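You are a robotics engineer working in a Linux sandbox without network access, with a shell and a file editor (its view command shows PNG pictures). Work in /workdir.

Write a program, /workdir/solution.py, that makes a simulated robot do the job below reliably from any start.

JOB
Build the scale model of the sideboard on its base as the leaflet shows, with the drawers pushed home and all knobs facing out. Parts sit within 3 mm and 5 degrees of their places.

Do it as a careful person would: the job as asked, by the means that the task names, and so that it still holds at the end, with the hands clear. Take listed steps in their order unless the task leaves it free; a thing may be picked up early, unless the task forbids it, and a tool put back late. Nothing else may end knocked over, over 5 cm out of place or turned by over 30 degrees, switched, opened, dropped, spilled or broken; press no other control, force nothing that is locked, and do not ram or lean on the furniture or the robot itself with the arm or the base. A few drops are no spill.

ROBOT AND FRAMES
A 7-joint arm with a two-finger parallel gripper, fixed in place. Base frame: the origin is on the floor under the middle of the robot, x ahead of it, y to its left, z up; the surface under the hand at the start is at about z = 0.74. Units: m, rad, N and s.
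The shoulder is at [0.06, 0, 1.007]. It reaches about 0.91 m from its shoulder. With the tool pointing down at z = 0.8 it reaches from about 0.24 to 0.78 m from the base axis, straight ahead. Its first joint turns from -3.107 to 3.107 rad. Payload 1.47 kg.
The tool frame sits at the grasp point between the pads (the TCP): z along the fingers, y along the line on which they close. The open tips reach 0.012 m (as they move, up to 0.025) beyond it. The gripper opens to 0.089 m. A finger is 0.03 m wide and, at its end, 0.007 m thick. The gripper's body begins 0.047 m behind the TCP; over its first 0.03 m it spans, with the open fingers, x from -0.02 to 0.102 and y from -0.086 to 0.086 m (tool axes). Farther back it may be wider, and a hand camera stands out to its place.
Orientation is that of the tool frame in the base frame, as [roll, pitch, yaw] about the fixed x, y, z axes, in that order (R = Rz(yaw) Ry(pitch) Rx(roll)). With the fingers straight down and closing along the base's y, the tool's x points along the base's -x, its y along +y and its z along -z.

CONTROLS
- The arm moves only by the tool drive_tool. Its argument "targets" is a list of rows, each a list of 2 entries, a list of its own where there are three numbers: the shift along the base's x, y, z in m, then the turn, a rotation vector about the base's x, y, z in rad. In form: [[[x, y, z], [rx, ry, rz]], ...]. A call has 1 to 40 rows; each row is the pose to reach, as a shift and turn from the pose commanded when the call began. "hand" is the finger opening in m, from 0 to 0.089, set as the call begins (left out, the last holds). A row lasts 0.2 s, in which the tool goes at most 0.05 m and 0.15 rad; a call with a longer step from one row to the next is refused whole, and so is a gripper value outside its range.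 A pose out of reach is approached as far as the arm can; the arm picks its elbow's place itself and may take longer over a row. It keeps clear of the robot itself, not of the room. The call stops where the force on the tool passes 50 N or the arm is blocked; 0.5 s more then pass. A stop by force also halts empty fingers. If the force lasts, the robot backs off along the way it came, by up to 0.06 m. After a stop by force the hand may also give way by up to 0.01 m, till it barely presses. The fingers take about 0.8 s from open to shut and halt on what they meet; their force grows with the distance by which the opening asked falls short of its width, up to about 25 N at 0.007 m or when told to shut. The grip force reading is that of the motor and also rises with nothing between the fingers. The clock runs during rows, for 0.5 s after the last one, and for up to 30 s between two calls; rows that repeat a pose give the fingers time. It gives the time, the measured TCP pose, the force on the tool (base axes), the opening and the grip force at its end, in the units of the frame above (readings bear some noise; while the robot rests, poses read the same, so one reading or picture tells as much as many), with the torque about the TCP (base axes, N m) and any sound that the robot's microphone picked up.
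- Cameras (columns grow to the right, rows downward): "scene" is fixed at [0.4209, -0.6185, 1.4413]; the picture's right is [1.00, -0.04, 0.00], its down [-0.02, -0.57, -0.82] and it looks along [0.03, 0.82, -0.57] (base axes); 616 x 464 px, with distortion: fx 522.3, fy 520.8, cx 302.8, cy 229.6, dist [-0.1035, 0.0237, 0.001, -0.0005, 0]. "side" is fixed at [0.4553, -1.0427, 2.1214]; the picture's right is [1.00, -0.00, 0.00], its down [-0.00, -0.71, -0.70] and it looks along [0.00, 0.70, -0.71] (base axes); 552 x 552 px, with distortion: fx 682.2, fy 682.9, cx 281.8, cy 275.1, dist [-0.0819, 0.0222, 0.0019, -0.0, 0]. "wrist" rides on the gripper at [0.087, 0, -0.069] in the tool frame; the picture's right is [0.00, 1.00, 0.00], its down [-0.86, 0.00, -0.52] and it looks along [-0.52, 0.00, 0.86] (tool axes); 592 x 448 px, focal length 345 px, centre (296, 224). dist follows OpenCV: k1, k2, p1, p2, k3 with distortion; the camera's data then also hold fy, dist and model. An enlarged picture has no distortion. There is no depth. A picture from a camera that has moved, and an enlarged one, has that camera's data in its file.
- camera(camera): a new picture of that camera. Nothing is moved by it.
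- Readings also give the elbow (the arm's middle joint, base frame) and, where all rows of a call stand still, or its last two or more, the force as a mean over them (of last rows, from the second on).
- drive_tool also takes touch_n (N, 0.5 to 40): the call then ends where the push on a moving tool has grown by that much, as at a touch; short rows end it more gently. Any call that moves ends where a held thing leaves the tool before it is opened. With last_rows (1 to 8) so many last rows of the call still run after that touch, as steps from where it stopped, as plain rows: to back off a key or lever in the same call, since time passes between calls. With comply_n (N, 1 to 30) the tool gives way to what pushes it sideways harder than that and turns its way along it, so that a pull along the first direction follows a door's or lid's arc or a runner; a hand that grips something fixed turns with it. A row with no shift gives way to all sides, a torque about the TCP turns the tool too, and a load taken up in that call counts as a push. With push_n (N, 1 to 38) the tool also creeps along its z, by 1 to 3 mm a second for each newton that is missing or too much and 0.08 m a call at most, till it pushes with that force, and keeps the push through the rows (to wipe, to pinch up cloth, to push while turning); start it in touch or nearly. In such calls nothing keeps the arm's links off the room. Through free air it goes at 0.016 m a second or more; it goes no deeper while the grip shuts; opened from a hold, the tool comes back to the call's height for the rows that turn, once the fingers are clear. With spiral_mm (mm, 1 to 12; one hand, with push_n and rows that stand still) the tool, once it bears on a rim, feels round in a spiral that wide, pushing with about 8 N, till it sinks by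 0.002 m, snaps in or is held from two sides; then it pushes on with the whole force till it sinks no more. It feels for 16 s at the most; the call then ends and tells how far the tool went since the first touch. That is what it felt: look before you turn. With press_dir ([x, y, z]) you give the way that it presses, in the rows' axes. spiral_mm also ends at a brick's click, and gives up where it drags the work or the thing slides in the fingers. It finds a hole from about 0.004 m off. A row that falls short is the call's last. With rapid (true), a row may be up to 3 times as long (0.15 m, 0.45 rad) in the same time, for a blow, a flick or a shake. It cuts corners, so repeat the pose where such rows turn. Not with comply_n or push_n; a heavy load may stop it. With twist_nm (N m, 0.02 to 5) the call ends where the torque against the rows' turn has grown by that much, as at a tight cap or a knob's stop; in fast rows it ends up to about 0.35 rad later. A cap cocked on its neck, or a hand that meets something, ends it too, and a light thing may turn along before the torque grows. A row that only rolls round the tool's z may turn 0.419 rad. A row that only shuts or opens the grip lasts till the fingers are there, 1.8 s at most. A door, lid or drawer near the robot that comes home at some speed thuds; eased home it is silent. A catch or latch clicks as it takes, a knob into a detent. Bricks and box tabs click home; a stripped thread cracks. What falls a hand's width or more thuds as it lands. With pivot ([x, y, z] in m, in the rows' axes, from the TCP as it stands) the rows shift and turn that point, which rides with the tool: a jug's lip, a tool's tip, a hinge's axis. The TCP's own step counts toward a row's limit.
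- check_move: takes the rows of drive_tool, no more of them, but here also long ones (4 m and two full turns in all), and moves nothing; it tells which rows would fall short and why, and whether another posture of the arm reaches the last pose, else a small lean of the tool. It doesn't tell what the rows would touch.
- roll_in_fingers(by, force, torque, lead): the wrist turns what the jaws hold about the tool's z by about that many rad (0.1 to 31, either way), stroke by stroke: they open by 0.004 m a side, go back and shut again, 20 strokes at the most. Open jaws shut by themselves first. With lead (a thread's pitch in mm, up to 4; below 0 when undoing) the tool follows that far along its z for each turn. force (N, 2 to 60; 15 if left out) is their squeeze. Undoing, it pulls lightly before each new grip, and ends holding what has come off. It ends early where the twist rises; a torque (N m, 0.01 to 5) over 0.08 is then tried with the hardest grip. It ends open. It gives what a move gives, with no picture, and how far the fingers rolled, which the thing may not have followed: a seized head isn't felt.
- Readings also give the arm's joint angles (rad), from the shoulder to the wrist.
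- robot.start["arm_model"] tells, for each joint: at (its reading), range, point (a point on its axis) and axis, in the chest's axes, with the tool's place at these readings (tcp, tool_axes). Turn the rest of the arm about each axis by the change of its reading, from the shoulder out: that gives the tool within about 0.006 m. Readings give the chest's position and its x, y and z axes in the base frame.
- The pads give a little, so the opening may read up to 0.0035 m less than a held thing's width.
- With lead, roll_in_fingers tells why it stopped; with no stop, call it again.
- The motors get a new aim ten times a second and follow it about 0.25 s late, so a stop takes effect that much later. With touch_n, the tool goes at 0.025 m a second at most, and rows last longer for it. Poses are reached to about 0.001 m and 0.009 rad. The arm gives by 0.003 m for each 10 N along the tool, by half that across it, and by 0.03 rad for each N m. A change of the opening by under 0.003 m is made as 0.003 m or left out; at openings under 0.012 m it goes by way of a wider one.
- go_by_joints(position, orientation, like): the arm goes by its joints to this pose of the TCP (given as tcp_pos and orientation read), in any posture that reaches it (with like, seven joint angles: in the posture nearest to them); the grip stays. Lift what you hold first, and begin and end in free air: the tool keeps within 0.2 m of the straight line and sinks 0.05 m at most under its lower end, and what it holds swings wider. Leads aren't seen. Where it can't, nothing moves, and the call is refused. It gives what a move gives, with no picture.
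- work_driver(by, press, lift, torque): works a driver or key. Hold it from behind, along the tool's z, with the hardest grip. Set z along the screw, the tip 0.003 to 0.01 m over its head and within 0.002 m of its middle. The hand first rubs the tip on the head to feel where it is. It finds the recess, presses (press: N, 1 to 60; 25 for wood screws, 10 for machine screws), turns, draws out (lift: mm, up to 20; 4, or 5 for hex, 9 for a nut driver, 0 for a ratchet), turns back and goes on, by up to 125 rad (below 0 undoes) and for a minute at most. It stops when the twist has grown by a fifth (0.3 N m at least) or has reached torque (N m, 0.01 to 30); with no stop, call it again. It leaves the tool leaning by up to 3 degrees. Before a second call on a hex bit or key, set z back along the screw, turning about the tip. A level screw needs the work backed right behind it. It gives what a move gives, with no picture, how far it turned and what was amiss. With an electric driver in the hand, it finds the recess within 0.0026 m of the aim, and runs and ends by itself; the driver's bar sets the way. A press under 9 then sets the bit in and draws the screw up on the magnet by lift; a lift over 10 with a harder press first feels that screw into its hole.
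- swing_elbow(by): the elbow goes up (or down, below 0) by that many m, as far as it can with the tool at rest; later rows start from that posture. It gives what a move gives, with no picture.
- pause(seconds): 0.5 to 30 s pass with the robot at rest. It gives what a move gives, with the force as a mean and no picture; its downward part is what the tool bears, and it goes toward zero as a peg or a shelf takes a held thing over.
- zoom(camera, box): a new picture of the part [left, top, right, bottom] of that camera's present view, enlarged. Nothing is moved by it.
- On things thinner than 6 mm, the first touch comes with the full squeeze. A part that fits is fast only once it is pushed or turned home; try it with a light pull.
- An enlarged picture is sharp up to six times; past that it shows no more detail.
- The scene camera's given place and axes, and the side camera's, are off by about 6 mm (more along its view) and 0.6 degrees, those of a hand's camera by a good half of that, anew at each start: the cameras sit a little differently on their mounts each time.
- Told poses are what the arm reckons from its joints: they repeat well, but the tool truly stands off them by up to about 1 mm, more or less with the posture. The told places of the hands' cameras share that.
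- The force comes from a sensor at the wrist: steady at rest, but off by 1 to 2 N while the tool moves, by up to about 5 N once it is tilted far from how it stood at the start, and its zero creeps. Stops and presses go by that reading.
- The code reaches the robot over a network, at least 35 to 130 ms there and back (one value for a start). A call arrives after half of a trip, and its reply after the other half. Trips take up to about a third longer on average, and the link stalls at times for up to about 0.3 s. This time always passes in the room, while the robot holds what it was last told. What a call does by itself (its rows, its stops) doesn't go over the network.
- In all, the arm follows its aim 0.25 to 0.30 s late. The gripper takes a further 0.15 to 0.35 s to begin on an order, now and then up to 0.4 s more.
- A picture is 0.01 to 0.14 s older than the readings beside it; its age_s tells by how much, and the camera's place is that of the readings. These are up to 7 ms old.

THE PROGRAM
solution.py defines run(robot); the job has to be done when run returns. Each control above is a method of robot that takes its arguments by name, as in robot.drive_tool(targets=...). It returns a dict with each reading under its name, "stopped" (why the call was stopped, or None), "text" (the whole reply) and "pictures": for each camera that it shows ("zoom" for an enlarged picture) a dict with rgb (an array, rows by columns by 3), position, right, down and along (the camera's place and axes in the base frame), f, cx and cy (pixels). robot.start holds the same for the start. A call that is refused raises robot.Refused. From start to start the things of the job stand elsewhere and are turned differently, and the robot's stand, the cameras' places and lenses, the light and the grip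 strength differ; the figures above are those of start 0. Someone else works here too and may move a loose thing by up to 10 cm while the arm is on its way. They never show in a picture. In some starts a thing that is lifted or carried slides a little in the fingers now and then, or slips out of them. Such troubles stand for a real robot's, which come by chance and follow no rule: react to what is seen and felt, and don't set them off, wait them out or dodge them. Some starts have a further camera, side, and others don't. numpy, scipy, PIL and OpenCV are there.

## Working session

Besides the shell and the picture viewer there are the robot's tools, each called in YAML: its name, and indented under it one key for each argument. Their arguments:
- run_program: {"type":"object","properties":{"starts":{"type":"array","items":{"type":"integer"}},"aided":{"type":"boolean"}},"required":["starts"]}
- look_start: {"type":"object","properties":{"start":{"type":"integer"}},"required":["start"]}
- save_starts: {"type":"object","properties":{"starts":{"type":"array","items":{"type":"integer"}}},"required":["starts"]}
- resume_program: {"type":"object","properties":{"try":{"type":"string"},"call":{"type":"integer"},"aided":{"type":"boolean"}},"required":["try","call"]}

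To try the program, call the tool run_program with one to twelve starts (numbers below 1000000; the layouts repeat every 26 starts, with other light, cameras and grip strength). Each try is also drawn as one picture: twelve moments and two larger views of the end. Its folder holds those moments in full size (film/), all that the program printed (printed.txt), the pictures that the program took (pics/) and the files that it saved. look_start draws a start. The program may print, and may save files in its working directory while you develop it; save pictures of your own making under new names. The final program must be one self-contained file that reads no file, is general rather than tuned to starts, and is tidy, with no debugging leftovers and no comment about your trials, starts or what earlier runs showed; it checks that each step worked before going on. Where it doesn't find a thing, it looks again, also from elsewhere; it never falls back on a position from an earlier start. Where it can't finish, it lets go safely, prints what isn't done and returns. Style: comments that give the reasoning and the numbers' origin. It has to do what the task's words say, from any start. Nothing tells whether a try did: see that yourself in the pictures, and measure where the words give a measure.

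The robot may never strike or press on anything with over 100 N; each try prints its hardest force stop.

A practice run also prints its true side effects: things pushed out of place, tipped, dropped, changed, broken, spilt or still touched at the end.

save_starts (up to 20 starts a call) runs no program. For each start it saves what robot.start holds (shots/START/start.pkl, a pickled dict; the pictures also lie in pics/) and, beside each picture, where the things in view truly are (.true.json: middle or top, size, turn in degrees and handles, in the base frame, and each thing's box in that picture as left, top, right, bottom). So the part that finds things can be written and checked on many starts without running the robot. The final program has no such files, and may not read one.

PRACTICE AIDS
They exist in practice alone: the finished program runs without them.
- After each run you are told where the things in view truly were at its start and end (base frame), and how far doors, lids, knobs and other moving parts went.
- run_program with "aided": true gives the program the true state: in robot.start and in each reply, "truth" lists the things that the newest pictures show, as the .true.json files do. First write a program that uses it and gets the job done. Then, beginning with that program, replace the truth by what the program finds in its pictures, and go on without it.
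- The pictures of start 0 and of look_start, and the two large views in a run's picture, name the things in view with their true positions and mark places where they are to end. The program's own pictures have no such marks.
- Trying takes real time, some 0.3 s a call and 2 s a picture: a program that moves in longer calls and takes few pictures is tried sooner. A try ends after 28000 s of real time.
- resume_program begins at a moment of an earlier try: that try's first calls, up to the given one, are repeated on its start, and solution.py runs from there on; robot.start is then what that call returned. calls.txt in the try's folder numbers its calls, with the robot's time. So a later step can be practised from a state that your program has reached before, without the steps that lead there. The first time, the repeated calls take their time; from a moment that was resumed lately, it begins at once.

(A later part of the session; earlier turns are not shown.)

run_program:
  starts: [0]

```text
start 0: the program ran to its end; ended at 2 s after 2 calls; force stops 0; side effects: none; picture: runs/008_start0/film.png
truly, at the start (base frame, m): model end middle [-0.001, 0.512, 0.8], turned -50.0 degrees; model divider middle [-0.03, 0.547, 0.8], turned -50.0 degrees; model divider middle [0.029, 0.476, 0.8], turned -50.0 degrees; model divider middle [0.089, 0.406, 0.8], turned -50.0 degrees; model end middle [0.059, 0.441, 0.8], turned 130.0 degrees; wide model shelf middle [0.105, 0.662, 0.761], turned -65.0 degrees; wide model backboard middle [0.622, 0.127, 0.793], turned -47.0 degrees; narrow model shelf middle [0.151, 0.563, 0.761], turned -65.0 degrees; narrow model backboard middle [0.566, 0.076, 0.793], turned -47.0 degrees; narrow model shelf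 middle [0.238, 0.603, 0.761], turned -65.0 degrees; narrow model backboard middle [0.594, 0.101, 0.793], turned -47.0 degrees; wide model shelf middle [0.192, 0.702, 0.761], turned -65.0 degrees; wide model backboard middle [0.65, 0.153, 0.793], turned -47.0 degrees; model drawer middle [0.705, -0.038, 0.76], turned -101.0 degrees; model drawer middle [0.824, 0.173, 0.76], turned 14.0 degrees; model drawer middle [0.609, 0.307, 0.76], turned 51.0 degrees
truly, at the end (base frame, m): model end middle [-0.001, 0.512, 0.8], turned -50.0 degrees; model divider middle [-0.03, 0.547, 0.8], turned -50.0 degrees; model divider middle [0.029, 0.476, 0.8], turned -50.0 degrees; model divider middle [0.089, 0.406, 0.8], turned -50.0 degrees; model end middle [0.059, 0.441, 0.8], turned 130.0 degrees; wide model shelf middle [0.105, 0.662, 0.761], turned -65.0 degrees; wide model backboard middle [0.622, 0.127, 0.793], turned -47.0 degrees; narrow model shelf middle [0.151, 0.563, 0.761], turned -65.0 degrees; narrow model backboard middle [0.566, 0.076, 0.793], turned -47.0 degrees; narrow model shelf middle [0.238, 0.603, 0.761], turned -65.0 degrees; narrow model backboard middle [0.594, 0.101, 0.793], turned -47.0 degrees; wide model shelf middle [0.192, 0.702, 0.761], turned -65.0 degrees; wide model backboard middle [0.65, 0.153, 0.793], turned -47.0 degrees; model drawer middle [0.705, -0.038, 0.76], turned -101.0 degrees; model drawer middle [0.824, 0.173, 0.76], turned 14.0 degrees; model drawer middle [0.609, 0.307, 0.76], turned 51.0 degrees
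^^^^^^^^^^^^^^^^^^^^^^^^^^^^^^^^^^^^^^^^^^^^^^^^^^^^^^^^^^^^^^^^^
  File "solution.py", line 1323, in call
    rep=f(**k); s.n+=1; _T[0]=rep.get('time_s',_T[0])
    return self._answer()
           ~~~~~~~~~~~~^^
Refused: it found no way there; nothing moved

end t=2 cpu=1
```

run_program:
  starts: [0]

```text
start 0: the program ran to its end; ended at 678 s after 422 calls; force stops 0; side effects: none; picture: runs/009_start0/film.png
truly, at the start (base frame, m): model end middle [-0.001, 0.512, 0.8], turned -50.0 degrees; model divider middle [-0.03, 0.547, 0.8], turned -50.0 degrees; model divider middle [0.029, 0.476, 0.8], turned -50.0 degrees; model divider middle [0.089, 0.406, 0.8], turned -50.0 degrees; model end middle [0.059, 0.441, 0.8], turned 130.0 degrees; wide model shelf middle [0.105, 0.662, 0.761], turned -65.0 degrees; wide model backboard middle [0.622, 0.127, 0.793], turned -47.0 degrees; narrow model shelf middle [0.151, 0.563, 0.761], turned -65.0 degrees; narrow model backboard middle [0.566, 0.076, 0.793], turned -47.0 degrees; narrow model shelf middle [0.238, 0.603, 0.761], turned -65.0 degrees; narrow model backboard middle [0.594, 0.101, 0.793], turned -47.0 degrees; wide model shelf middle [0.192, 0.702, 0.761], turned -65.0 degrees; wide model backboard middle [0.65, 0.153, 0.793], turned -47.0 degrees; model drawer middle [0.705, -0.038, 0.76], turned -101.0 degrees; model drawer middle [0.824, 0.173, 0.76], turned 14.0 degrees; model drawer middle [0.609, 0.307, 0.76], turned 51.0 degrees
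truly, at the end (base frame, m): model end middle [0.292, 0.465, 0.817], turned -45.0 degrees; model divider middle [0.363, 0.394, 0.817], turned -45.0 degrees; model divider middle [0.414, 0.343, 0.817], turned -45.0 degrees; model divider middle [0.465, 0.292, 0.817], turned -45.0 degrees; model end middle [0.535, 0.221, 0.817], turned 135.0 degrees; wide model shelf middle [0.327, 0.43, 0.817], turned -45.0 degrees; wide model backboard middle [0.525, 0.281, 0.817], turned 135.0 degrees; narrow model shelf middle [0.389, 0.369, 0.817], turned -45.0 degrees; narrow model backboard middle [0.464, 0.343, 0.817], turned 135.0 degrees; narrow model shelf middle [0.44, 0.318, 0.817], turned -45.0 degrees; narrow model backboard middle [0.413, 0.394, 0.817], turned 135.0 degrees; wide model shelf middle [0.501, 0.256, 0.817], turned -45.0 degrees; wide model backboard middle [0.351, 0.455, 0.817], turned 135.0 degrees; model drawer middle [0.424, 0.304, 0.792], turned -45.0 degrees; model drawer middle [0.382, 0.363, 0.84], turned -45.0 degrees; model drawer middle [0.374, 0.354, 0.792], turned -45.0 degrees
1350, in run
    try: _run(_R[0])
         ~~~~^^^^^^^
  File "solution.py", line 1289, in run
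    builder.fill(place.at(bench.base.frame))
    ~~~~~~~~~~~~^^^^^^^^^^^^^^^^^^^^^^^^^^^^
  File "solution.py", line 1341, in inner
    return f(self,*a,**k)
  File "solution.py", line 1273, in fill
    raise Trouble(f"no {place.kind.name} can be reached")
<run_path>.Trouble: no top plank can be reached

end t=678 cpu=66
```

```bash
cd /workdir; cat runs/009_start0/log.txt | cut -c1-220
```

```text
    #0 calibrate refine BASE pics [9, 10, 11] score 0.98 shown 1336 d=(-1.7 -1.3 0.3 | 0.0 -0.1 0.1)
    #1 take_stock refine BOARD_RACK pics [12, 13, 14] score 0.87 shown 491 d=(-0.1 0.6 -0.3 | -0.0 -0.0 -0.0)
    #2 take_stock refine TRAY pics [15, 16, 17] score 0.96 shown 584 d=(0.1 -0.2 -0.5 | 0.0 -0.1 -0.0)
    #3 take_stock refine WALL_RACK pics [18, 19, 20] score 0.69 shown 412 d=(0.2 0.3 -0.1 | -0.1 -0.0 0.0)
fill call 43 t=117 cpu=44: ===== end lens (-0.7 0.9 -6.6 | 0.1 -0.1 0.2)
pick call 43 t=117 cpu=44: end at (61.7 438.2 800.1 | 2.8 -1.4 130.2) cost 0.00 tool [ 90. 437. 848. -49.   2.  -2.]
    #4 pick locate END pics [21] score 0.95 shown 129 d=(0.2 0.5 -0.1 | 0.1 -0.2 0.1)
put call 49 t=131 cpu=44: (174.0 0.0 45.0 | 0.0 0.0 180.0) w=9.9 q=[0.7 0.  0.8 2.3 0.  0.8 0.8]
    #5 look_in_hand refine END pics [22] score 0.98 shown 93 d=(0.0 -0.3 -0.1 | -0.0 0.0 0.0)
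    #6 look_in_hand locate END pics [22] score 0.95 shown 93 d=(0.0 -0.0 -0.4 | 0.2 -0.0 0.0)
    #7 guide_shift refine guide pics [22] score 1.00 shown 58 d=(-0.0 0.1 -0.1 | -0.0 0.0 0.0)
    #8 look_in_hand refine END pics [23] score 0.94 shown 94 d=(0.1 -0.2 0.1 | -0.0 -0.1 0.0)
    #9 look_in_hand locate END pics [23] score 0.94 shown 94 d=(0.1 -0.2 0.1 | -0.0 -0.1 0.0)
    #10 guide_shift refine guide pics [23] score 1.00 shown 55 d=(0.1 0.0 -0.1 | -0.0 0.0 0.0)
      call 55 t=140 drive_tool stopped: stopped in row 4: the force on the tool changed by as much as was asked; the commanded pose now lies on the row's line, as far along as the tool got F=[0.3, -0.4, 0.3] w=9.9
  left -0.3 short 0.0
    #11 guide_shift refine guide pics [24] score 1.00 shown 44 d=(-0.1 -0.2 -0.1 | -0.0 0.0 0.1)
    #12 check locate END pics [24] score 0.95 shown 130 d=(0.0 0.3 -0.7 | 0.3 0.0 -0.1)
  seated: [ 0.   0.3 -0.7] 0.3 0.95
fill call 59 t=144 cpu=45: ===== end lens (-0.7 0.9 -6.6 | 0.1 -0.1 0.2)
pick call 59 t=144 cpu=45: end at (-1.1 512.2 800.0 | -1.2 -2.5 -49.7) cost 0.00 tool [ 97. 518. 848. -57.  -1.   2.]
    #13 pick locate END pics [25] score 0.92 shown 129 d=(-0.0 -0.2 -0.1 | -0.0 -0.1 -0.0)
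put call 65 t=154 cpu=45: (-174.0 0.0 45.0 | 0.0 0.0 0.0) w=9.9 q=[ 1.1  0.4  0.7  1.9 -0.3  1.   1.2]
    #14 look_in_hand refine END pics [26] score 0.96 shown 93 d=(0.1 -0.4 0.3 | -0.3 -0.1 -0.1)
    #15 look_in_hand locate END pics [26] score 0.96 shown 93 d=(0.1 -0.4 0.4 | -0.2 -0.1 -0.1)
    #16 guide_shift refine guide pics [26] score 1.00 shown 60 d=(0.2 -0.3 0.0 | 0.0 0.0 0.1)
    #17 look_in_hand refine END pics [27] score 0.93 shown 92 d=(-0.1 0.1 0.1 | 0.1 0.1 0.0)
    #18 look_in_hand locate END pics [27] score 0.93 shown 92 d=(-0.1 0.1 0.1 | 0.1 0.1 0.0)
    #19 guide_shift refine guide pics [27] score 1.00 shown 44 d=(0.4 -0.5 0.0 | -0.0 -0.0 0.1)
      call 71 t=162 drive_tool stopped: stopped in row 4: the force on the tool changed by as much as was asked; the commanded pose now lies on the row's line, as far along as the tool got F=[0.3, -0.2, 0.3] w=9.9
  left -0.1 short 0.0
    #20 guide_shift refine guide pics [28] score 0.99 shown 52 d=(0.1 0.3 0.1 | 0.0 -0.0 -0.0)
    #21 check locate END pics [28] score 0.97 shown 126 d=(-0.0 -0.4 -0.4 | -0.3 -0.0 0.3)
  seated: [-0.  -0.4 -0.4] 0.4 0.97
fill call 75 t=166 cpu=46: ===== divider lens (-0.7 0.9 -6.6 | 0.1 -0.1 0.2)
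pick call 75 t=166 cpu=46: divider at (89.9 404.9 800.1 | -0.3 0.0 130.3) cost 0.00 tool [ 86. 406. 848. -46.  -0.   0.]
    #22 pick locate DIVIDER pics [29] score 0.96 shown 148 d=(0.0 0.3 -0.1 | 0.3 -0.1 0.1)
put call 81 t=174 cpu=46: (72.0 0.0 45.0 | 0.0 0.0 180.0) w=9.9 q=[ 0.8 -0.1  0.7  2.4  0.1  0.8  0.7]
    #23 look_in_hand refine DIVIDER pics [30] score 0.94 shown 112 d=(0.1 0.2 -0.2 | -0.1 -0.2 -0.0)
    #24 look_in_hand locate DIVIDER pics [30] score 0.94 shown 112 d=(0.1 0.2 -0.2 | -0.1 -0.2 -0.0)
    #25 guide_shift refine guide pics [30] score 0.93 shown 194 d=(-0.0 -0.3 -0.1 | 0.0 0.0 0.0)
    #26 look_in_hand refine DIVIDER pics [31] score 0.96 shown 112 d=(0.0 0.3 -0.1 | 0.2 -0.0 -0.0)
    #27 look_in_hand locate DIVIDER pics [31] score 0.97 shown 112 d=(0.0 -0.1 0.2 | 0.1 -0.0 -0.0)
    #28 guide_shift refine guide pics [31] score 0.91 shown 145 d=(0.0 -0.3 -0.1 | 0.0 -0.0 -0.0)
  left -2.0 short 0.0
    #29 guide_shift refine guide pics [32] score 0.97 shown 91 d=(0.1 -0.3 -0.0 | 0.0 -0.0 -0.0)
    #30 check locate DIVIDER pics [32] score 0.97 shown 150 d=(-0.0 0.8 -0.9 | 0.5 0.0 0.1)
  seated: [-0.   0.8 -0.9] 0.5 0.97
fill call 91 t=188 cpu=46: ===== divider lens (-0.7 0.9 -6.6 | 0.1 -0.1 0.2)
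pick call 91 t=188 cpu=46: divider at (30.3 475.3 800.0 | -0.1 -0.0 130.3) cost 0.00 tool [ 94. 476. 848. -53.  -0.   0.]
    #31 pick locate DIVIDER pics [33] score 0.91 shown 149 d=(0.1 0.5 -0.0 | 0.0 -0.0 -0.0)
put call 97 t=198 cpu=47: (-0.0 0.0 45.0 | 0.0 0.0 180.0) w=9.9 q=[ 1.   0.2  0.6  2.2 -0.1  0.8  1. ]
    #32 look_in_hand refine DIVIDER pics [34] score 0.95 shown 110 d=(-0.0 0.2 -0.0 | 0.1 0.0 -0.0)
    #33 look_in_hand locate DIVIDER pics [34] score 0.95 shown 110 d=(-0.0 0.2 -0.0 | 0.1 0.0 -0.0)
    #34 guide_shift refine guide pics [34] score 0.91 shown 258 d=(0.3 -0.2 -0.2 | -0.0 0.0 0.0)
    #35 look_in_hand refine DIVIDER pics [35] score 0.96 shown 110 d=(0.0 0.0 -0.0 | 0.1 -0.0 0.0)
    #36 look_in_hand locate DIVIDER pics [35] score 0.96 shown 110 d=(0.0 0.0 -0.0 | 0.1 -0.0 0.0)
    #37 guide_shift refine guide pics [35] score 0.93 shown 216 d=(0.0 -0.3 -0.1 | 0.0 0.0 0.0)
  left -2.0 short 0.0
    #38 guide_shift refine guide pics [36] score 0.91 shown 199 d=(-0.1 0.3 -0.1 | -0.0 0.0 0.0)
    #39 check locate DIVIDER pics [36] score 0.95 shown 151 d=(-0.1 0.9 -1.1 | 0.5 0.0 0.1)
  seated: [-0.1  0.9 -1.1] 0.5 0.95
fill call 107 t=211 cpu=47: ===== divider lens (-0.7 0.9 -6.6 | 0.1 -0.1 0.2)
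pick call 107 t=211 cpu=47: divider at (-29.3 545.5 799.9 | -0.0 0.0 130.3) cost 0.00 tool [ 99. 553. 848. -59.   0.   0.]
    #40 pick locate DIVIDER pics [37] score 0.98 shown 148 d=(0.0 0.6 -0.2 | 0.3 0.1 0.1)
put call 113 t=221 cpu=47: (-72.0 0.0 45.0 | 0.0 0.0 180.0) w=9.9 q=[ 1.3  0.4  0.5  1.8 -0.2  0.9  1.2]
    #41 look_in_hand refine DIVIDER pics [38] score 0.98 shown 110 d=(-0.0 -0.1 0.4 | -0.3 -0.0 -0.0)
    #42 look_in_hand locate DIVIDER pics [38] score 0.98 shown 110 d=(-0.0 -0.1 0.4 | -0.3 -0.0 -0.0)
    #43 guide_shift refine guide pics [38] score 0.90 shown 349 d=(0.2 0.3 -0.1 | -0.0 0.0 -0.0)
    #44 look_in_hand refine DIVIDER pics [39] score 0.95 shown 110 d=(0.0 -0.1 0.0 | 0.0 0.0 0.0)
    #45 look_in_hand locate DIVIDER pics [39] score 0.93 shown 110 d=(0.0 -0.3 0.2 | 0.0 0.0 0.0)
    #46 guide_shift refine guide pics [39] score 0.91 shown 270 d=(0.3 0.1 0.1 | -0.0 0.0 -0.0)
      call 119 t=229 drive_tool stopped: stopped in row 3: the force on the tool changed by as much as was asked; the commanded pose now lies on the row's line, as far along as the tool got F=[0.7, -0.1, 0.3] w=9.9
  left 6.8 short 0.0
    #47 look_in_hand refine DIVIDER pics [40] score 0.97 shown 110 d=(-0.0 0.0 0.0 | -0.0 0.0 0.0)
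    #48 look_in_hand locate DIVIDER pics [40] score 0.97 shown 110 d=(-0.0 0.0 0.0 | -0.0 0.0 0.0)
    #49 guide_shift refine guide pics [40] score 0.89 shown 275 d=(0.3 0.2 0.1 | -0.0 0.0 -0.0)
      call 123 t=233 drive_tool stopped: stopped in row 3: the force on the tool changed by as much as was asked; the commanded pose now lies on the row's line, as far along as the tool got F=[-0.4, -0.5, 0.6] w=9.9
  left 5.3 short 0.0
    #50 look_in_hand refine DIVIDER pics [41] score 0.96 shown 110 d=(0.0 -0.0 0.1 | 0.0 -0.0 -0.0)
    #51 look_in_hand locate DIVIDER pics [41] score 0.96 shown 110 d=(0.0 -0.0 0.1 | 0.0 -0.0 -0.0)
    #52 guide_shift refine guide pics [41] score 0.91 shown 272 d=(0.1 0.3 0.1 | -0.0 0.0 -0.1)
      call 127 t=237 drive_tool stopped: stopped in row 4: the force on the tool changed by as much as was asked; the commanded pose now lies on the row's line, as far along as the tool got F=[0.5, 0.0, 0.2] w=9.9
  left -0.0 short 0.0
    #53 guide_shift refine guide pics [42] score 0.88 shown 165 d=(0.4 0.3 -0.1 | -0.0 0.0 -0.0)
    #54 check locate DIVIDER pics [42] score 0.96 shown 150 d=(0.1 0.8 -0.8 | 0.4 -0.0 -0.3)
  seated: [ 0.1  0.8 -0.8] 0.5 0.96
fill call 131 t=241 cpu=49: ===== wide shelf lens (-0.7 0.9 -6.6 | 0.1 -0.1 0.2)
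pick call 131 t=241 cpu=49: wide shelf at (106.0 660.6 760.8 | -0.5 -0.1 -65.0) cost 0.00 tool [ 86. 662. 776.  29.   0.   0.]
    #55 pick locate WIDE_SHELF pics [43] score 1.00 shown 46 d=(0.2 -0.1 0.2 | 0.1 -0.0 -0.0)
put call 137 t=251 cpu=49: (-123.0 0.0 45.0 | 0.0 0.0 0.0) w=56.0 q=[ 1.3  0.9  0.4  1.2 -0.3  1.1 -0.3]
    #56 look_in_hand refine WIDE_SHELF pics [44] score 0.91 shown 44 d=(0.2 0.1 0.5 | 0.5 0.4 -0.0)
    #57 look_in_hand locate WIDE_SHELF pics [44] score 0.91 shown 44 d=(0.3 0.1 0.4 | 0.5 0.4 -0.0)
    #58 guide_shift refine guide pics [44] score 0.97 shown 114 d=(-0.1 0.7 0.0 | -0.0 -0.0 -0.0)
    #59 look_in_hand refine WIDE_SHELF pics [45] score 0.99 shown 44 d=(-0.0 -0.0 0.0 | 0.4 0.1 -0.0)
    #60 look_in_hand locate WIDE_SHELF pics [45] score 0.99 shown 44 d=(-0.0 -0.0 0.0 | 0.4 0.1 -0.0)
    #61 guide_shift refine guide pics [45] score 0.96 shown 125 d=(0.2 0.5 0.1 | -0.0 -0.0 -0.0)
      call 143 t=262 drive_tool stopped: stopped in row 15: the force on the tool changed by as much as was asked; the commanded pose now lies on the row's line, as far along as the tool got F=[0.7, 0.0, 0.1] w=56.0
  left 0.2 short 0.0
    #62 guide_shift refine guide pics [46] score 0.94 shown 148 d=(0.1 0.7 -0.1 | -0.0 -0.0 -0.0)
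    #63 check locate WIDE_SHELF pics [46] score 0.92 shown 17 d=(2.1 0.3 0.3 | -0.0 -0.1 -0.0)
  seated: [2.1 0.3 0.3] 0.1 0.92
fill call 147 t=265 cpu=50: ===== narrow shelf lens (-0.7 0.9 -6.6 | 0.1 -0.1 0.2)
pick call 147 t=265 cpu=50: narrow shelf at (152.1 561.9 761.3 | -0.5 0.1 -65.0) cost 0.00 tool [ 81. 569. 776.  34.   0.   0.]
    #64 pick locate NARROW_SHELF pics [47] score 1.00 shown 42 d=(-0.1 -0.0 -0.1 | 0.1 0.2 -0.0)
put call 153 t=275 cpu=50: (-36.0 0.0 45.0 | 0.0 0.0 0.0) w=56.0 q=[ 1.   0.6  0.4  1.8 -0.3  0.8 -0.4]
    #65 look_in_hand refine NARROW_SHELF pics [48] score 0.93 shown 37 d=(0.0 0.0 0.0 | 0.6 0.0 -0.3)
    #66 look_in_hand locate NARROW_SHELF pics [48] score 0.93 shown 37 d=(0.0 0.0 0.0 | 0.6 0.0 -0.3)
    #67 guide_shift refine guide pics [48] score 0.95 shown 138 d=(-0.0 0.5 -0.1 | 0.0 -0.0 -0.0)
    #68 look_in_hand refine NARROW_SHELF pics [49] score 0.98 shown 37 d=(0.0 -0.0 0.0 | 0.3 -0.0 0.0)
    #69 look_in_hand locate NARROW_SHELF pics [49] score 0.83 shown 37 d=(0.0 -0.1 1.7 | 0.2 -3.7 -0.1)
    #70 guide_shift refine guide pics [49] score 0.98 shown 142 d=(-0.1 0.3 -0.2 | 0.0 -0.0 -0.0)
      call 159 t=285 drive_tool stopped: stopped in row 15: the force on the tool changed by as much as was asked; the commanded pose now lies on the row's line, as far along as the tool got F=[0.3, -0.1, 0.6] w=56.0
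  left 0.3 short 0.0
    #71 guide_shift refine guide pics [50] score 0.95 shown 137 d=(0.0 0.5 -0.1 | 0.0 -0.0 0.0)
    #72 check locate NARROW_SHELF pics [50] score 0.97 shown 9 d=(2.1 0.4 0.3 | -0.0 -0.0 0.0)
  seated: [2.1 0.4 0.3] 0.0 0.97
fill call 163 t=289 cpu=51: ===== narrow shelf lens (-0.7 0.9 -6.6 | 0.1 -0.1 0.2)
pick call 163 t=289 cpu=51: narrow shelf at (239.2 602.4 761.4 | 0.2 -0.3 -65.0) cost 0.00 tool [ 73. 629. 776.  42.  -0.  -0.]
    #73 pick locate NARROW_SHELF pics [51] score 1.00 shown 42 d=(-0.2 -0.4 -0.1 | -0.1 0.1 0.0)
put call 169 t=298 cpu=51: (36.0 0.0 45.0 | 0.0 0.0 0.0) w=56.0 q=[ 1.   0.8  0.3  1.5 -0.3  0.9 -0.6]
    #74 look_in_hand refine NARROW_SHELF pics [52] score 0.94 shown 37 d=(0.0 -0.0 -0.0 | -0.4 -0.1 0.0)
    #75 look_in_hand locate NARROW_SHELF pics [52] score 0.94 shown 37 d=(0.0 -0.0 -0.0 | -0.4 -0.1 0.0)
    #76 guide_shift refine guide pics [52] score 0.96 shown 140 d=(0.1 0.3 -0.1 | 0.0 0.0 -0.1)
    #77 look_in_hand refine NARROW_SHELF pics [53] score 0.95 shown 37 d=(-0.0 0.0 -0.0 | -0.2 -0.0 -0.1)
    #78 look_in_hand locate NARROW_SHELF pics [53] score 0.84 shown 37 d=(-0.1 0.1 2.9 | -0.1 -5.0 0.0)
    #79 guide_shift refine guide pics [53] score 0.99 shown 173 d=(0.3 0.4 -0.0 | 0.0 -0.0 -0.1)
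  left -2.0 short 0.0
    #80 guide_shift refine guide pics [54] score 0.95 shown 135 d=(0.1 0.3 -0.1 | 0.0 -0.0 -0.0)
    #81 check locate NARROW_SHELF pics [54] score 1.00 shown 18 d=(-0.2 0.3 0.5 | 0.0 0.2 -0.0)
  seated: [-0.2  0.3  0.5] 0.2 1.00
fill call 179 t=313 cpu=51: ===== wide shelf lens (-0.7 0.9 -6.6 | 0.1 -0.1 0.2)
pick call 179 t=313 cpu=51: wide shelf at (193.3 701.3 760.9 | 0.3 -0.6 -65.1) cost 0.00 tool [ 79. 714. 776.  36.  -1.  -0.]
    #82 pick locate WIDE_SHELF pics [55] score 1.00 shown 46 d=(-0.0 -0.3 0.2 | -0.1 0.1 0.2)
put call 185 t=324 cpu=51: (123.0 0.0 45.0 | 0.0 0.0 0.0) w=56.0 q=[ 1.3  1.2  0.3  0.7 -0.3  1.3 -0.5]
    #83 look_in_hand refine WIDE_SHELF pics [56] score 0.92 shown 43 d=(-0.4 0.0 0.8 | -0.0 0.1 -0.0)
    #84 look_in_hand locate WIDE_SHELF pics [56] score 0.92 shown 43 d=(-0.4 0.0 0.8 | -0.0 0.1 -0.0)
    #85 guide_shift refine guide pics [56] score 0.97 shown 109 d=(-0.0 0.3 -0.1 | 0.0 -0.0 -0.1)
    #86 look_in_hand refine WIDE_SHELF pics [57] score 0.95 shown 43 d=(-0.1 -0.0 0.2 | -0.0 0.1 0.0)
    #87 look_in_hand locate WIDE_SHELF pics [57] score 0.95 shown 43 d=(-0.1 -0.0 0.2 | -0.0 0.1 0.0)
    #88 guide_shift refine guide pics [57] score 0.96 shown 129 d=(-0.2 0.3 -0.0 | 0.0 -0.0 -0.1)
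      call 191 t=336 drive_tool stopped: stopped in row 15: the force on the tool changed by as much as was asked; the commanded pose now lies on the row's line, as far along as the tool got F=[0.7, -0.3, 0.8] w=56.0
  left -0.2 short 0.0
    #89 guide_shift refine guide pics [58] score 0.95 shown 151 d=(-0.1 0.3 -0.3 | -0.0 -0.0 -0.0)
    #90 check locate WIDE_SHELF pics [58] score 0.93 shown 25 d=(-2.1 0.9 2.5 | 0.0 -0.0 -0.1)
  seated: [-2.1  0.9  2.5] 0.1 0.93
fill call 195 t=340 cpu=52: ===== wide backboard lens (-0.7 0.9 -6.6 | 0.1 -0.1 0.2)
pick call 195 t=340 cpu=52: wide backboard at (650.7 152.2 792.9 | -0.0 -0.9 132.6) cost 0.00 tool [ 14. 610. 846. 118.   1.  -0.]
    #91 pick locate WIDE_BOARD pics [59] score 0.95 shown 44 d=(-1.2 0.2 0.0 | 0.5 -0.0 0.1)
put call 201 t=348 cpu=52: (-123.0 35.0 44.5 | 0.0 0.0 0.0) w=4.0 q=[ 0.1  0.6  0.2  1.6 -0.1  1.  -2. ]
    #92 look_in_hand refine WIDE_BOARD pics [60] score 0.91 shown 35 d=(0.6 -0.0 -0.0 | -0.0 -0.4 -0.0)
    #93 look_in_hand locate WIDE_BOARD pics [60] score 0.95 shown 36 d=(1.0 -0.0 -0.0 | -0.0 0.2 -0.0)
    #94 guide_shift refine guide pics [60] score 0.94 shown 217 d=(-0.1 0.2 -0.1 | 0.0 0.0 -0.0)
    #95 look_in_hand refine WIDE_BOARD pics [61] score 0.96 shown 36 d=(-0.0 -0.0 -0.1 | 0.0 0.1 0.0)
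    #96 look_in_hand locate WIDE_BOARD pics [61] score 0.96 shown 37 d=(2.3 0.1 9.3 | -0.1 0.7 0.0)
    #97 guide_shift refine guide pics [61] score 0.93 shown 192 d=(-0.2 0.3 -0.0 | -0.0 0.0 -0.0)
      call 208 t=364 drive_tool stopped: stopped in row 25: the force on the tool changed by as much as was asked; the commanded pose now lies on the row's line, as far along as the tool got F=[0.2, 0.0, 0.8] w=4.0
< truncated lines 159-207 >
...  #127 guide_shift refine guide pics [74] score 0.96 shown 241 d=(-0.1 0.1 0.0 | 0.0 0.0 -0.1)
  left -2.0 short 0.0
    #128 guide_shift refine guide pics [75] score 0.94 shown 201 d=(-0.1 0.1 0.0 | -0.0 0.0 -0.1)
    #129 check locate WIDE_BOARD pics [75] score 0.91 shown 24 d=(0.6 0.7 0.4 | 0.0 -0.0 0.6)
  seated: [0.6 0.7 0.4] 0.6 0.91
fill call 270 t=470 cpu=56: ===== drawer lens (-0.7 0.9 -6.6 | 0.1 -0.1 0.2)
pick call 270 t=470 cpu=56: drawer at (605.6 309.3 761.1 | 0.0 0.0 51.3) cost 0.00 tool [ 27. 640. 794.  25.   0.   0.]
    #130 pick locate DRAWER pics [76] score 1.00 shown 106 d=(-0.3 -0.1 0.1 | 0.2 -0.1 -0.1)
put call 276 t=480 cpu=56: (-36.0 -3.0 20.5 | 0.0 0.0 0.0) w=4.8 q=[ 0.2  0.8  0.4  1.4 -0.3  1.  -0.2]
    #131 look_in_hand refine DRAWER pics [77] score 0.99 shown 89 d=(-0.1 0.0 -0.7 | -0.2 0.1 -0.1)
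    #132 look_in_hand locate DRAWER pics [77] score 0.99 shown 89 d=(-0.3 0.2 -1.0 | 0.0 0.1 -0.3)
    #133 guide_shift refine guide pics [77] score 0.91 shown 52 d=(-0.0 0.5 0.0 | -0.0 -0.0 -0.0)
    #134 look_in_hand refine DRAWER pics [78] score 0.99 shown 89 d=(-0.0 0.0 0.0 | 0.1 0.0 0.0)
    #135 look_in_hand locate DRAWER pics [78] score 0.99 shown 89 d=(-0.0 0.0 0.0 | 0.1 0.0 0.0)
    #136 guide_shift refine guide pics [78] score 0.94 shown 74 d=(-0.2 0.2 0.1 | -0.0 -0.0 0.0)
  left 0.0 short 12
      call 288 t=500 drive_tool stopped: stopped in row 5: the force on the tool changed by as much as was asked; the commanded pose now lies on the row's line, as far along as the tool got F=[-1.2, -1.6, 0.1] w=11.5
  pushed 10.6
    #137 guide_shift refine guide pics [79] score 0.84 shown 123 d=(-0.1 0.4 -0.1 | -0.0 -0.0 0.0)
    #138 check locate DRAWER pics [79] score 0.30 shown 23 d=(-3.4 -0.4 6.8 | 0.1 -0.0 0.4)
  seated: [-3.4 -0.4  6.8] 0.4 0.30
fill call 291 t=502 cpu=57: ===== drawer lens (-0.7 0.9 -6.6 | 0.1 -0.1 0.2)
pick call 291 t=502 cpu=57: drawer at (710.7 -39.5 761.3 | -0.0 0.1 -100.7) cost 0.00 tool [ -3. 619. 794. -98.   0.   0.]
    #139 pick locate DRAWER pics [80] score 0.99 shown 108 d=(0.6 -0.3 0.1 | 0.3 0.0 -0.0)
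put call 297 t=513 cpu=57: (36.0 -3.0 20.5 | 0.0 0.0 0.0) w=4.8 q=[-0.2  0.7  0.2  1.6 -0.1  0.9  1.8]
    #140 look_in_hand refine DRAWER pics [81] score 1.00 shown 89 d=(0.4 0.1 -0.5 | -0.0 0.2 -0.2)
    #141 look_in_hand locate DRAWER pics [81] score 1.00 shown 89 d=(0.4 0.1 -0.6 | 0.0 0.3 -0.2)
    #142 guide_shift refine guide pics [81] score 0.90 shown 68 d=(-0.1 0.2 -0.0 | -0.0 0.0 -0.0)
    #143 look_in_hand refine DRAWER pics [82] score 1.00 shown 89 d=(0.0 -0.1 0.1 | -0.0 0.0 0.1)
    #144 look_in_hand locate DRAWER pics [82] score 1.00 shown 89 d=(0.0 -0.1 0.1 | -0.0 0.0 0.1)
    #145 guide_shift refine guide pics [82] score 0.89 shown 56 d=(-0.3 0.4 0.1 | -0.0 0.0 -0.0)
      call 303 t=522 drive_tool stopped: stopped in row 3: the force on the tool changed by as much as was asked; the commanded pose now lies on the row's line, as far along as the tool got F=[-0.3, -0.4, -0.8] w=4.8
  left 61.0 short 12
    #146 look_in_hand refine DRAWER pics [83] score 1.00 shown 89 d=(-0.0 -0.1 -0.4 | -0.3 -0.0 -0.0)
    #147 look_in_hand locate DRAWER pics [83] score 1.00 shown 89 d=(-0.0 -0.1 -0.4 | -0.3 -0.0 -0.0)
    #148 guide_shift refine guide pics [83] score 0.91 shown 41 d=(-0.3 0.4 0.1 | -0.0 0.0 -0.0)
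      call 307 t=526 drive_tool stopped: stopped in row 3: the force on the tool changed by as much as was asked; the commanded pose now lies on the row's line, as far along as the tool got F=[0.1, -0.5, -0.3] w=5.1
  left 60.8 short 12
    #149 look_in_hand refine DRAWER pics [84] score 1.00 shown 89 d=(0.0 -0.1 -0.3 | -0.4 -0.0 -0.0)
    #150 look_in_hand locate DRAWER pics [84] score 1.00 shown 89 d=(0.0 -0.1 -0.3 | -0.4 -0.0 -0.0)
    #151 guide_shift refine guide pics [84] score 0.87 shown 67 d=(-0.4 0.5 0.1 | -0.0 0.0 0.0)
      call 311 t=530 drive_tool stopped: stopped in row 3: the force on the tool changed by as much as was asked; the commanded pose now lies on the row's line, as far along as the tool got F=[-1.3, -1.2, 0.2] w=5.1
  left 61.2 short 12
    #152 look_in_hand refine DRAWER pics [85] score 1.00 shown 89 d=(0.0 -0.0 -0.1 | -0.1 0.0 -0.0)
    #153 look_in_hand locate DRAWER pics [85] score 1.00 shown 89 d=(0.0 -0.0 -0.1 | -0.1 0.0 -0.0)
    #154 guide_shift refine guide pics [85] score 0.90 shown 69 d=(-0.1 0.4 0.1 | -0.0 0.0 0.0)
      call 315 t=533 drive_tool stopped: stopped in row 3: the force on the tool changed by as much as was asked; the commanded pose now lies on the row's line, as far along as the tool got F=[-1.5, -1.0, -0.2] w=5.1
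  left 61.2 short 12
    #155 look_in_hand refine DRAWER pics [86] score 1.00 shown 89 d=(0.0 0.0 0.0 | 0.0 0.0 0.0)
    #156 look_in_hand locate DRAWER pics [86] score 1.00 shown 89 d=(0.0 0.0 0.0 | 0.0 0.0 0.0)
    #157 guide_shift refine guide pics [86] score 0.97 shown 38 d=(-0.4 0.4 0.1 | -0.0 -0.0 -0.0)
  left 0.0 short 12
      call 325 t=546 drive_tool stopped: stopped in row 5: the force on the tool changed by as much as was asked; the commanded pose now lies on the row's line, as far along as the tool got F=[-2.2, -2.8, 1.5] w=11.2
  pushed 10.2
    #158 guide_shift refine guide pics [87] score 0.84 shown 122 d=(0.0 0.4 -0.1 | 0.0 -0.0 0.0)
    #159 check locate DRAWER pics [87] score 0.16 shown 19 d=(2.0 2.2 -6.6 | -0.1 0.0 -0.0)
  seated: [ 2.   2.2 -6.6] 0.1 0.16
fill call 328 t=549 cpu=59: ===== drawer lens (-0.7 0.9 -6.6 | 0.1 -0.1 0.2)
pick call 328 t=549 cpu=59: drawer at (823.4 177.2 761.2 | -0.0 -0.0 14.4) cost 0.90 tool [ 11. 783. 798.   4.   1. -18.]
    #160 pick locate DRAWER pics [88] score 0.99 shown 91 d=(-0.6 -0.6 0.1 | 0.2 0.1 -0.1)
put call 334 t=560 cpu=60: (-36.0 -3.0 68.5 | 0.0 0.0 0.0) w=4.8 q=[-0.   1.2  0.4  0.8 -0.4  0.9  0.1]
    #161 look_in_hand refine DRAWER pics [89] score 0.96 shown 88 d=(0.1 -0.0 -0.3 | -0.2 -0.0 -0.1)
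    #162 look_in_hand locate DRAWER pics [89] score 0.99 shown 88 d=(0.1 0.1 -0.7 | 0.2 -0.6 -0.3)
    #163 guide_shift refine guide pics [89] score 0.91 shown 122 d=(-0.1 0.5 -0.0 | 0.0 0.0 0.0)
    #164 look_in_hand refine DRAWER pics [90] score 0.99 shown 88 d=(-0.1 -0.1 0.1 | -0.1 0.5 0.2)
    #165 look_in_hand locate DRAWER pics [90] score 0.99 shown 88 d=(-0.1 -0.1 0.1 | -0.1 0.5 0.2)
    #166 guide_shift refine guide pics [90] score 0.92 shown 127 d=(-0.2 0.4 0.0 | 0.0 0.0 -0.0)
      call 340 t=570 drive_tool stopped: stopped in row 6: the force on the tool changed by as much as was asked; the commanded pose now lies on the row's line, as far along as the tool got F=[-0.9, -1.1, -0.3] w=5.1
  left 60.1 short 0
    #167 look_in_hand refine DRAWER pics [91] score 0.99 shown 88 d=(0.1 -0.2 -0.4 | -0.3 0.2 -0.1)
    #168 look_in_hand locate DRAWER pics [91] score 0.98 shown 88 d=(-0.0 -0.0 -0.7 | -0.1 0.1 -0.1)
    #169 guide_shift refine guide pics [91] score 0.89 shown 102 d=(-0.4 0.5 -0.2 | -0.0 0.0 -0.0)
      call 344 t=574 drive_tool stopped: stopped in row 6: the force on the tool changed by as much as was asked; the commanded pose now lies on the row's line, as far along as the tool got F=[-1.4, -1.7, -0.2] w=5.1
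  left 60.0 short 0
    #170 look_in_hand refine DRAWER pics [92] score 1.00 shown 88 d=(0.0 -0.0 -0.2 | -0.3 -0.0 -0.1)
    #171 look_in_hand locate DRAWER pics [92] score 0.97 shown 87 d=(-0.1 0.1 -0.6 | 0.1 -0.0 -0.2)
    #172 guide_shift refine guide pics [92] score 0.94 shown 106 d=(-0.2 0.7 -0.1 | -0.0 0.0 -0.0)
      call 348 t=578 drive_tool stopped: stopped in row 6: the force on the tool changed by as much as was asked; the commanded pose now lies on the row's line, as far along as the tool got F=[0.2, -0.5, -0.2] w=5.1
  left 60.6 short 0
    #173 look_in_hand refine DRAWER pics [93] score 1.00 shown 88 d=(0.0 -0.1 -0.1 | -0.3 0.0 -0.1)
    #174 look_in_hand locate DRAWER pics [93] score 1.00 shown 88 d=(0.0 -0.1 -0.1 | -0.3 0.0 -0.1)
    #175 guide_shift refine guide pics [93] score 0.90 shown 104 d=(-0.2 0.4 -0.2 | 0.0 0.0 -0.0)
      call 352 t=583 drive_tool stopped: stopped in row 6: the force on the tool changed by as much as was asked; the commanded pose now lies on the row's line, as far along as the tool got F=[-0.1, -1.1, -0.1] w=5.1
  left 60.9 short 0
    #176 look_in_hand refine DRAWER pics [94] score 1.00 shown 88 d=(0.0 -0.0 0.1 | -0.2 -0.0 0.0)
    #177 look_in_hand locate DRAWER pics [94] score 1.00 shown 88 d=(0.0 -0.0 0.1 | -0.2 -0.0 0.0)
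    #178 guide_shift refine guide pics [94] score 0.92 shown 103 d=(-0.2 0.5 -0.2 | 0.0 0.0 -0.0)
  left -2.0 short 0
    #179 guide_shift refine guide pics [95] score 0.93 shown 125 d=(-0.2 0.2 -0.1 | -0.0 0.0 -0.0)
    #180 check locate DRAWER pics [95] score 0.99 shown 59 d=(0.4 -0.4 1.1 | 0.2 -0.7 0.1)
  seated: [ 0.4 -0.4  1.1] 0.7 0.99
fill call 360 t=593 cpu=62: ===== door lens (-0.7 0.9 -6.6 | 0.1 -0.1 0.2)
pick call 360 t=593 cpu=62: door at (538.4 49.1 792.5 | 0.2 -0.1 -47.3) cost 0.00 tool [  8. 467. 845. -55.   0.  -0.]
    #181 pick locate DOOR pics [96] score 0.91 shown 116 d=(-0.3 -0.1 0.1 | 0.2 0.1 -0.1)
put call 366 t=602 cpu=62: (-123.0 -35.0 44.5 | 0.0 0.0 0.0) w=4.0 q=[-0.2  0.1  0.4  2.2 -0.1  0.8  1. ]
    #182 look_in_hand refine DOOR pics [97] score 0.85 shown 84 d=(0.0 0.6 0.3 | 0.8 0.0 -0.1)
    #183 look_in_hand locate DOOR pics [97] score 0.81 shown 102 d=(-0.9 0.7 -5.5 | 0.8 -9.9 -0.1)
    #184 guide_shift refine guide pics [97] score 0.96 shown 153 d=(0.0 0.4 -0.1 | -0.0 0.0 0.1)
    #185 look_in_hand refine DOOR pics [98] score 0.87 shown 93 d=(-0.2 0.0 0.2 | 0.1 -0.4 0.1)
    #186 look_in_hand locate DOOR pics [98] score 0.88 shown 102 d=(0.5 0.0 -4.6 | 0.1 -11.9 0.1)
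    #187 guide_shift refine guide pics [98] score 0.92 shown 157 d=(-0.1 0.5 0.0 | 0.0 -0.0 0.1)
      call 372 t=615 drive_tool stopped: stopped in row 25: the force on the tool changed by as much as was asked; the commanded pose now lies on the row's line, as far along as the tool got F=[-0.5, -0.3, 0.8] w=4.0
  left 0.4 short 0.0
    #188 guide_shift refine guide pics [99] score 0.92 shown 152 d=(0.2 0.3 0.2 | 0.0 0.0 0.0)
    #189 check locate DOOR pics [99] score 0.94 shown 118 d=(-1.2 -0.5 0.8 | -0.3 0.4 -0.0)
  seated: [-1.2 -0.5  0.8] 0.5 0.94
fill call 376 t=619 cpu=63: ===== door lens (-0.7 0.9 -6.6 | 0.1 -0.1 0.2)
pick call 376 t=619 cpu=63: door at (510.4 23.3 792.9 | 0.2 -0.1 -47.4) cost 0.00 tool [  5. 437. 846. -53.   0.  -0.]
    #190 pick locate DOOR pics [100] score 0.91 shown 116 d=(0.1 0.3 -0.0 | 0.3 -0.1 -0.0)
put call 382 t=628 cpu=63: (123.0 -35.0 44.5 | 0.0 0.0 0.0) w=4.0 q=[-0.3  0.   0.4  2.3 -0.   0.8  0.9]
    #191 look_in_hand refine DOOR pics [101] score 0.84 shown 84 d=(-0.3 0.6 0.1 | 0.7 0.0 -0.1)
    #192 look_in_hand locate DOOR pics [101] score 0.84 shown 96 d=(5.4 0.7 -8.9 | 0.8 -2.3 -0.1)
    #193 guide_shift refine guide pics [101] score 0.95 shown 234 d=(-0.2 -0.1 0.0 | -0.0 0.0 -0.1)
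    #194 look_in_hand refine DOOR pics [102] score 0.85 shown 93 d=(0.2 -0.0 0.3 | 0.1 -0.5 0.1)
    #195 look_in_hand locate DOOR pics [102] score 0.84 shown 97 d=(5.2 0.0 -9.0 | 0.1 -2.4 0.1)
    #196 guide_shift refine guide pics [102] score 0.92 shown 254 d=(-0.1 0.1 -0.1 | 0.0 -0.0 -0.1)
      call 388 t=636 drive_tool stopped: stopped in row 4: the force on the tool changed by as much as was asked; the commanded pose now lies on the row's line, as far along as the tool got F=[0.4, -0.3, -0.1] w=4.0
  left 90.4 short 0.0
    #197 look_in_hand refine DOOR pics [103] score 0.87 shown 92 d=(0.4 0.1 0.0 | 0.1 -0.0 -0.0)
    #198 look_in_hand locate DOOR pics [103] score 0.91 shown 85 d=(3.4 0.1 -6.8 | 0.1 2.5 0.0)
    #199 guide_shift refine guide pics [103] score 0.91 shown 258 d=(-0.2 -0.1 0.0 | -0.0 0.0 -0.1)
      call 392 t=640 drive_tool stopped: stopped in row 4: the force on the tool changed by as much as was asked; the commanded pose now lies on the row's line, as far along as the tool got F=[0.2, -0.3, 0.7] w=4.0
  left 86.0 short 0.0
    #200 look_in_hand refine DOOR pics [104] score 0.83 shown 88 d=(0.5 0.0 0.3 | -0.0 -0.4 -0.0)
    #201 look_in_hand locate DOOR pics [104] score 0.81 shown 102 d=(2.6 0.0 -2.7 | -0.0 -6.3 -0.0)
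    #202 guide_shift refine guide pics [104] score 0.92 shown 246 d=(-0.3 -0.1 -0.1 | -0.0 0.0 -0.1)
  left -2.0 short 0.0
    #203 guide_shift refine guide pics [105] score 0.91 shown 168 d=(-0.2 -0.2 -0.2 | 0.0 -0.0 -0.1)
    #204 check locate DOOR pics [105] score 0.92 shown 112 d=(0.0 -0.0 2.5 | 0.0 -0.2 0.0)
  seated: [ 0.  -0.   2.5] 0.2 0.92
fill call 400 t=652 cpu=64: ===== top plank lens (-0.7 0.9 -6.6 | 0.1 -0.1 0.2)
pick call 400 t=652 cpu=65: top plank at (277.3 231.3 745.3 | 0.1 0.0 -45.0) cost 0.00 tool [ 47. 317. 765. -92.   0.  -0.]
    #205 pick locate PLANK pics [106, 107] score 0.99 shown 91 d=(0.4 -0.5 -0.1 | -0.0 -0.0 0.1)
put call 408 t=663 cpu=65: (-0.0 21.0 95.5 | 0.0 0.0 0.0) w=41.6 q=[ 0.1 -0.2  0.8  2.8  0.2  0.5  1.4]
    #206 look_in_hand refine PLANK pics [108] score 1.00 shown 17 d=(0.0 -0.0 0.2 | -0.0 -0.1 -0.1)
    #207 look_in_hand locate PLANK pics [108] score 1.00 shown 17 d=(-2.0 -0.0 0.2 | -0.0 -0.0 -0.1)
    #208 guide_shift refine guide pics [108] score 0.96 shown 100 d=(-0.3 0.2 -0.1 | 0.0 0.0 -0.1)
    #209 look_in_hand refine PLANK pics [109] score 1.00 shown 17 d=(-0.0 -0.0 0.1 | -0.0 0.0 0.0)
    #210 look_in_hand locate PLANK pics [109] score 0.86 shown 18 d=(-8.0 0.1 -0.7 | 0.0 -0.7 -0.1)
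    #211 guide_shift refine guide pics [109] score 0.95 shown 94 d=(-0.2 0.1 -0.1 | 0.0 -0.0 -0.1)
      call 414 t=670 drive_tool stopped: stopped in row 4: the force on the tool changed by as much as was asked; the commanded pose now lies on the row's line, as far along as the tool got F=[0.0, -1.5, -1.0] w=41.6
  left 4.8 short 0
    #212 look_in_hand refine PLANK pics [110] score 1.00 shown 17 d=(0.0 0.0 0.0 | -0.0 -0.1 0.1)
    #213 look_in_hand locate PLANK pics [110] score 1.00 shown 18 d=(-5.0 0.0 -0.5 | -0.0 -0.7 0.1)
    #214 guide_shift refine guide pics [110] score 0.93 shown 107 d=(-0.2 -0.1 -0.0 | 0.0 0.0 -0.0)
  left -2.0 short 0
    #215 guide_shift refine guide pics [111] score 0.95 shown 157 d=(-0.2 0.1 -0.0 | 0.0 0.0 -0.0)
    #216 check locate PLANK pics [111] score 1.00 shown 32 d=(-4.2 0.1 -0.6 | -0.0 0.0 -0.0)
  seated: [-4.2  0.1 -0.6] 0.1 1.00
fill call 422 t=678 cpu=66: ===== top plank lens (-0.7 0.9 -6.6 | 0.1 -0.1 0.2)
Traceback (most recent call last):
  File "solution.py", line 1350, in run
    try: _run(_R[0])
         ~~~~^^^^^^^
  File "solution.py", line 1289, in run
    builder.fill(place.at(bench.base.frame))
    ~~~~~~~~~~~~^^^^^^^^^^^^^^^^^^^^^^^^^^^^
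  File "solution.py", line 1341, in inner
    return f(self,*a,**k)
  File "solution.py", line 1273, in fill
    raise Trouble(f"no {place.kind.name} can be reached")
<run_path>.Trouble: no top plank can be reached
```

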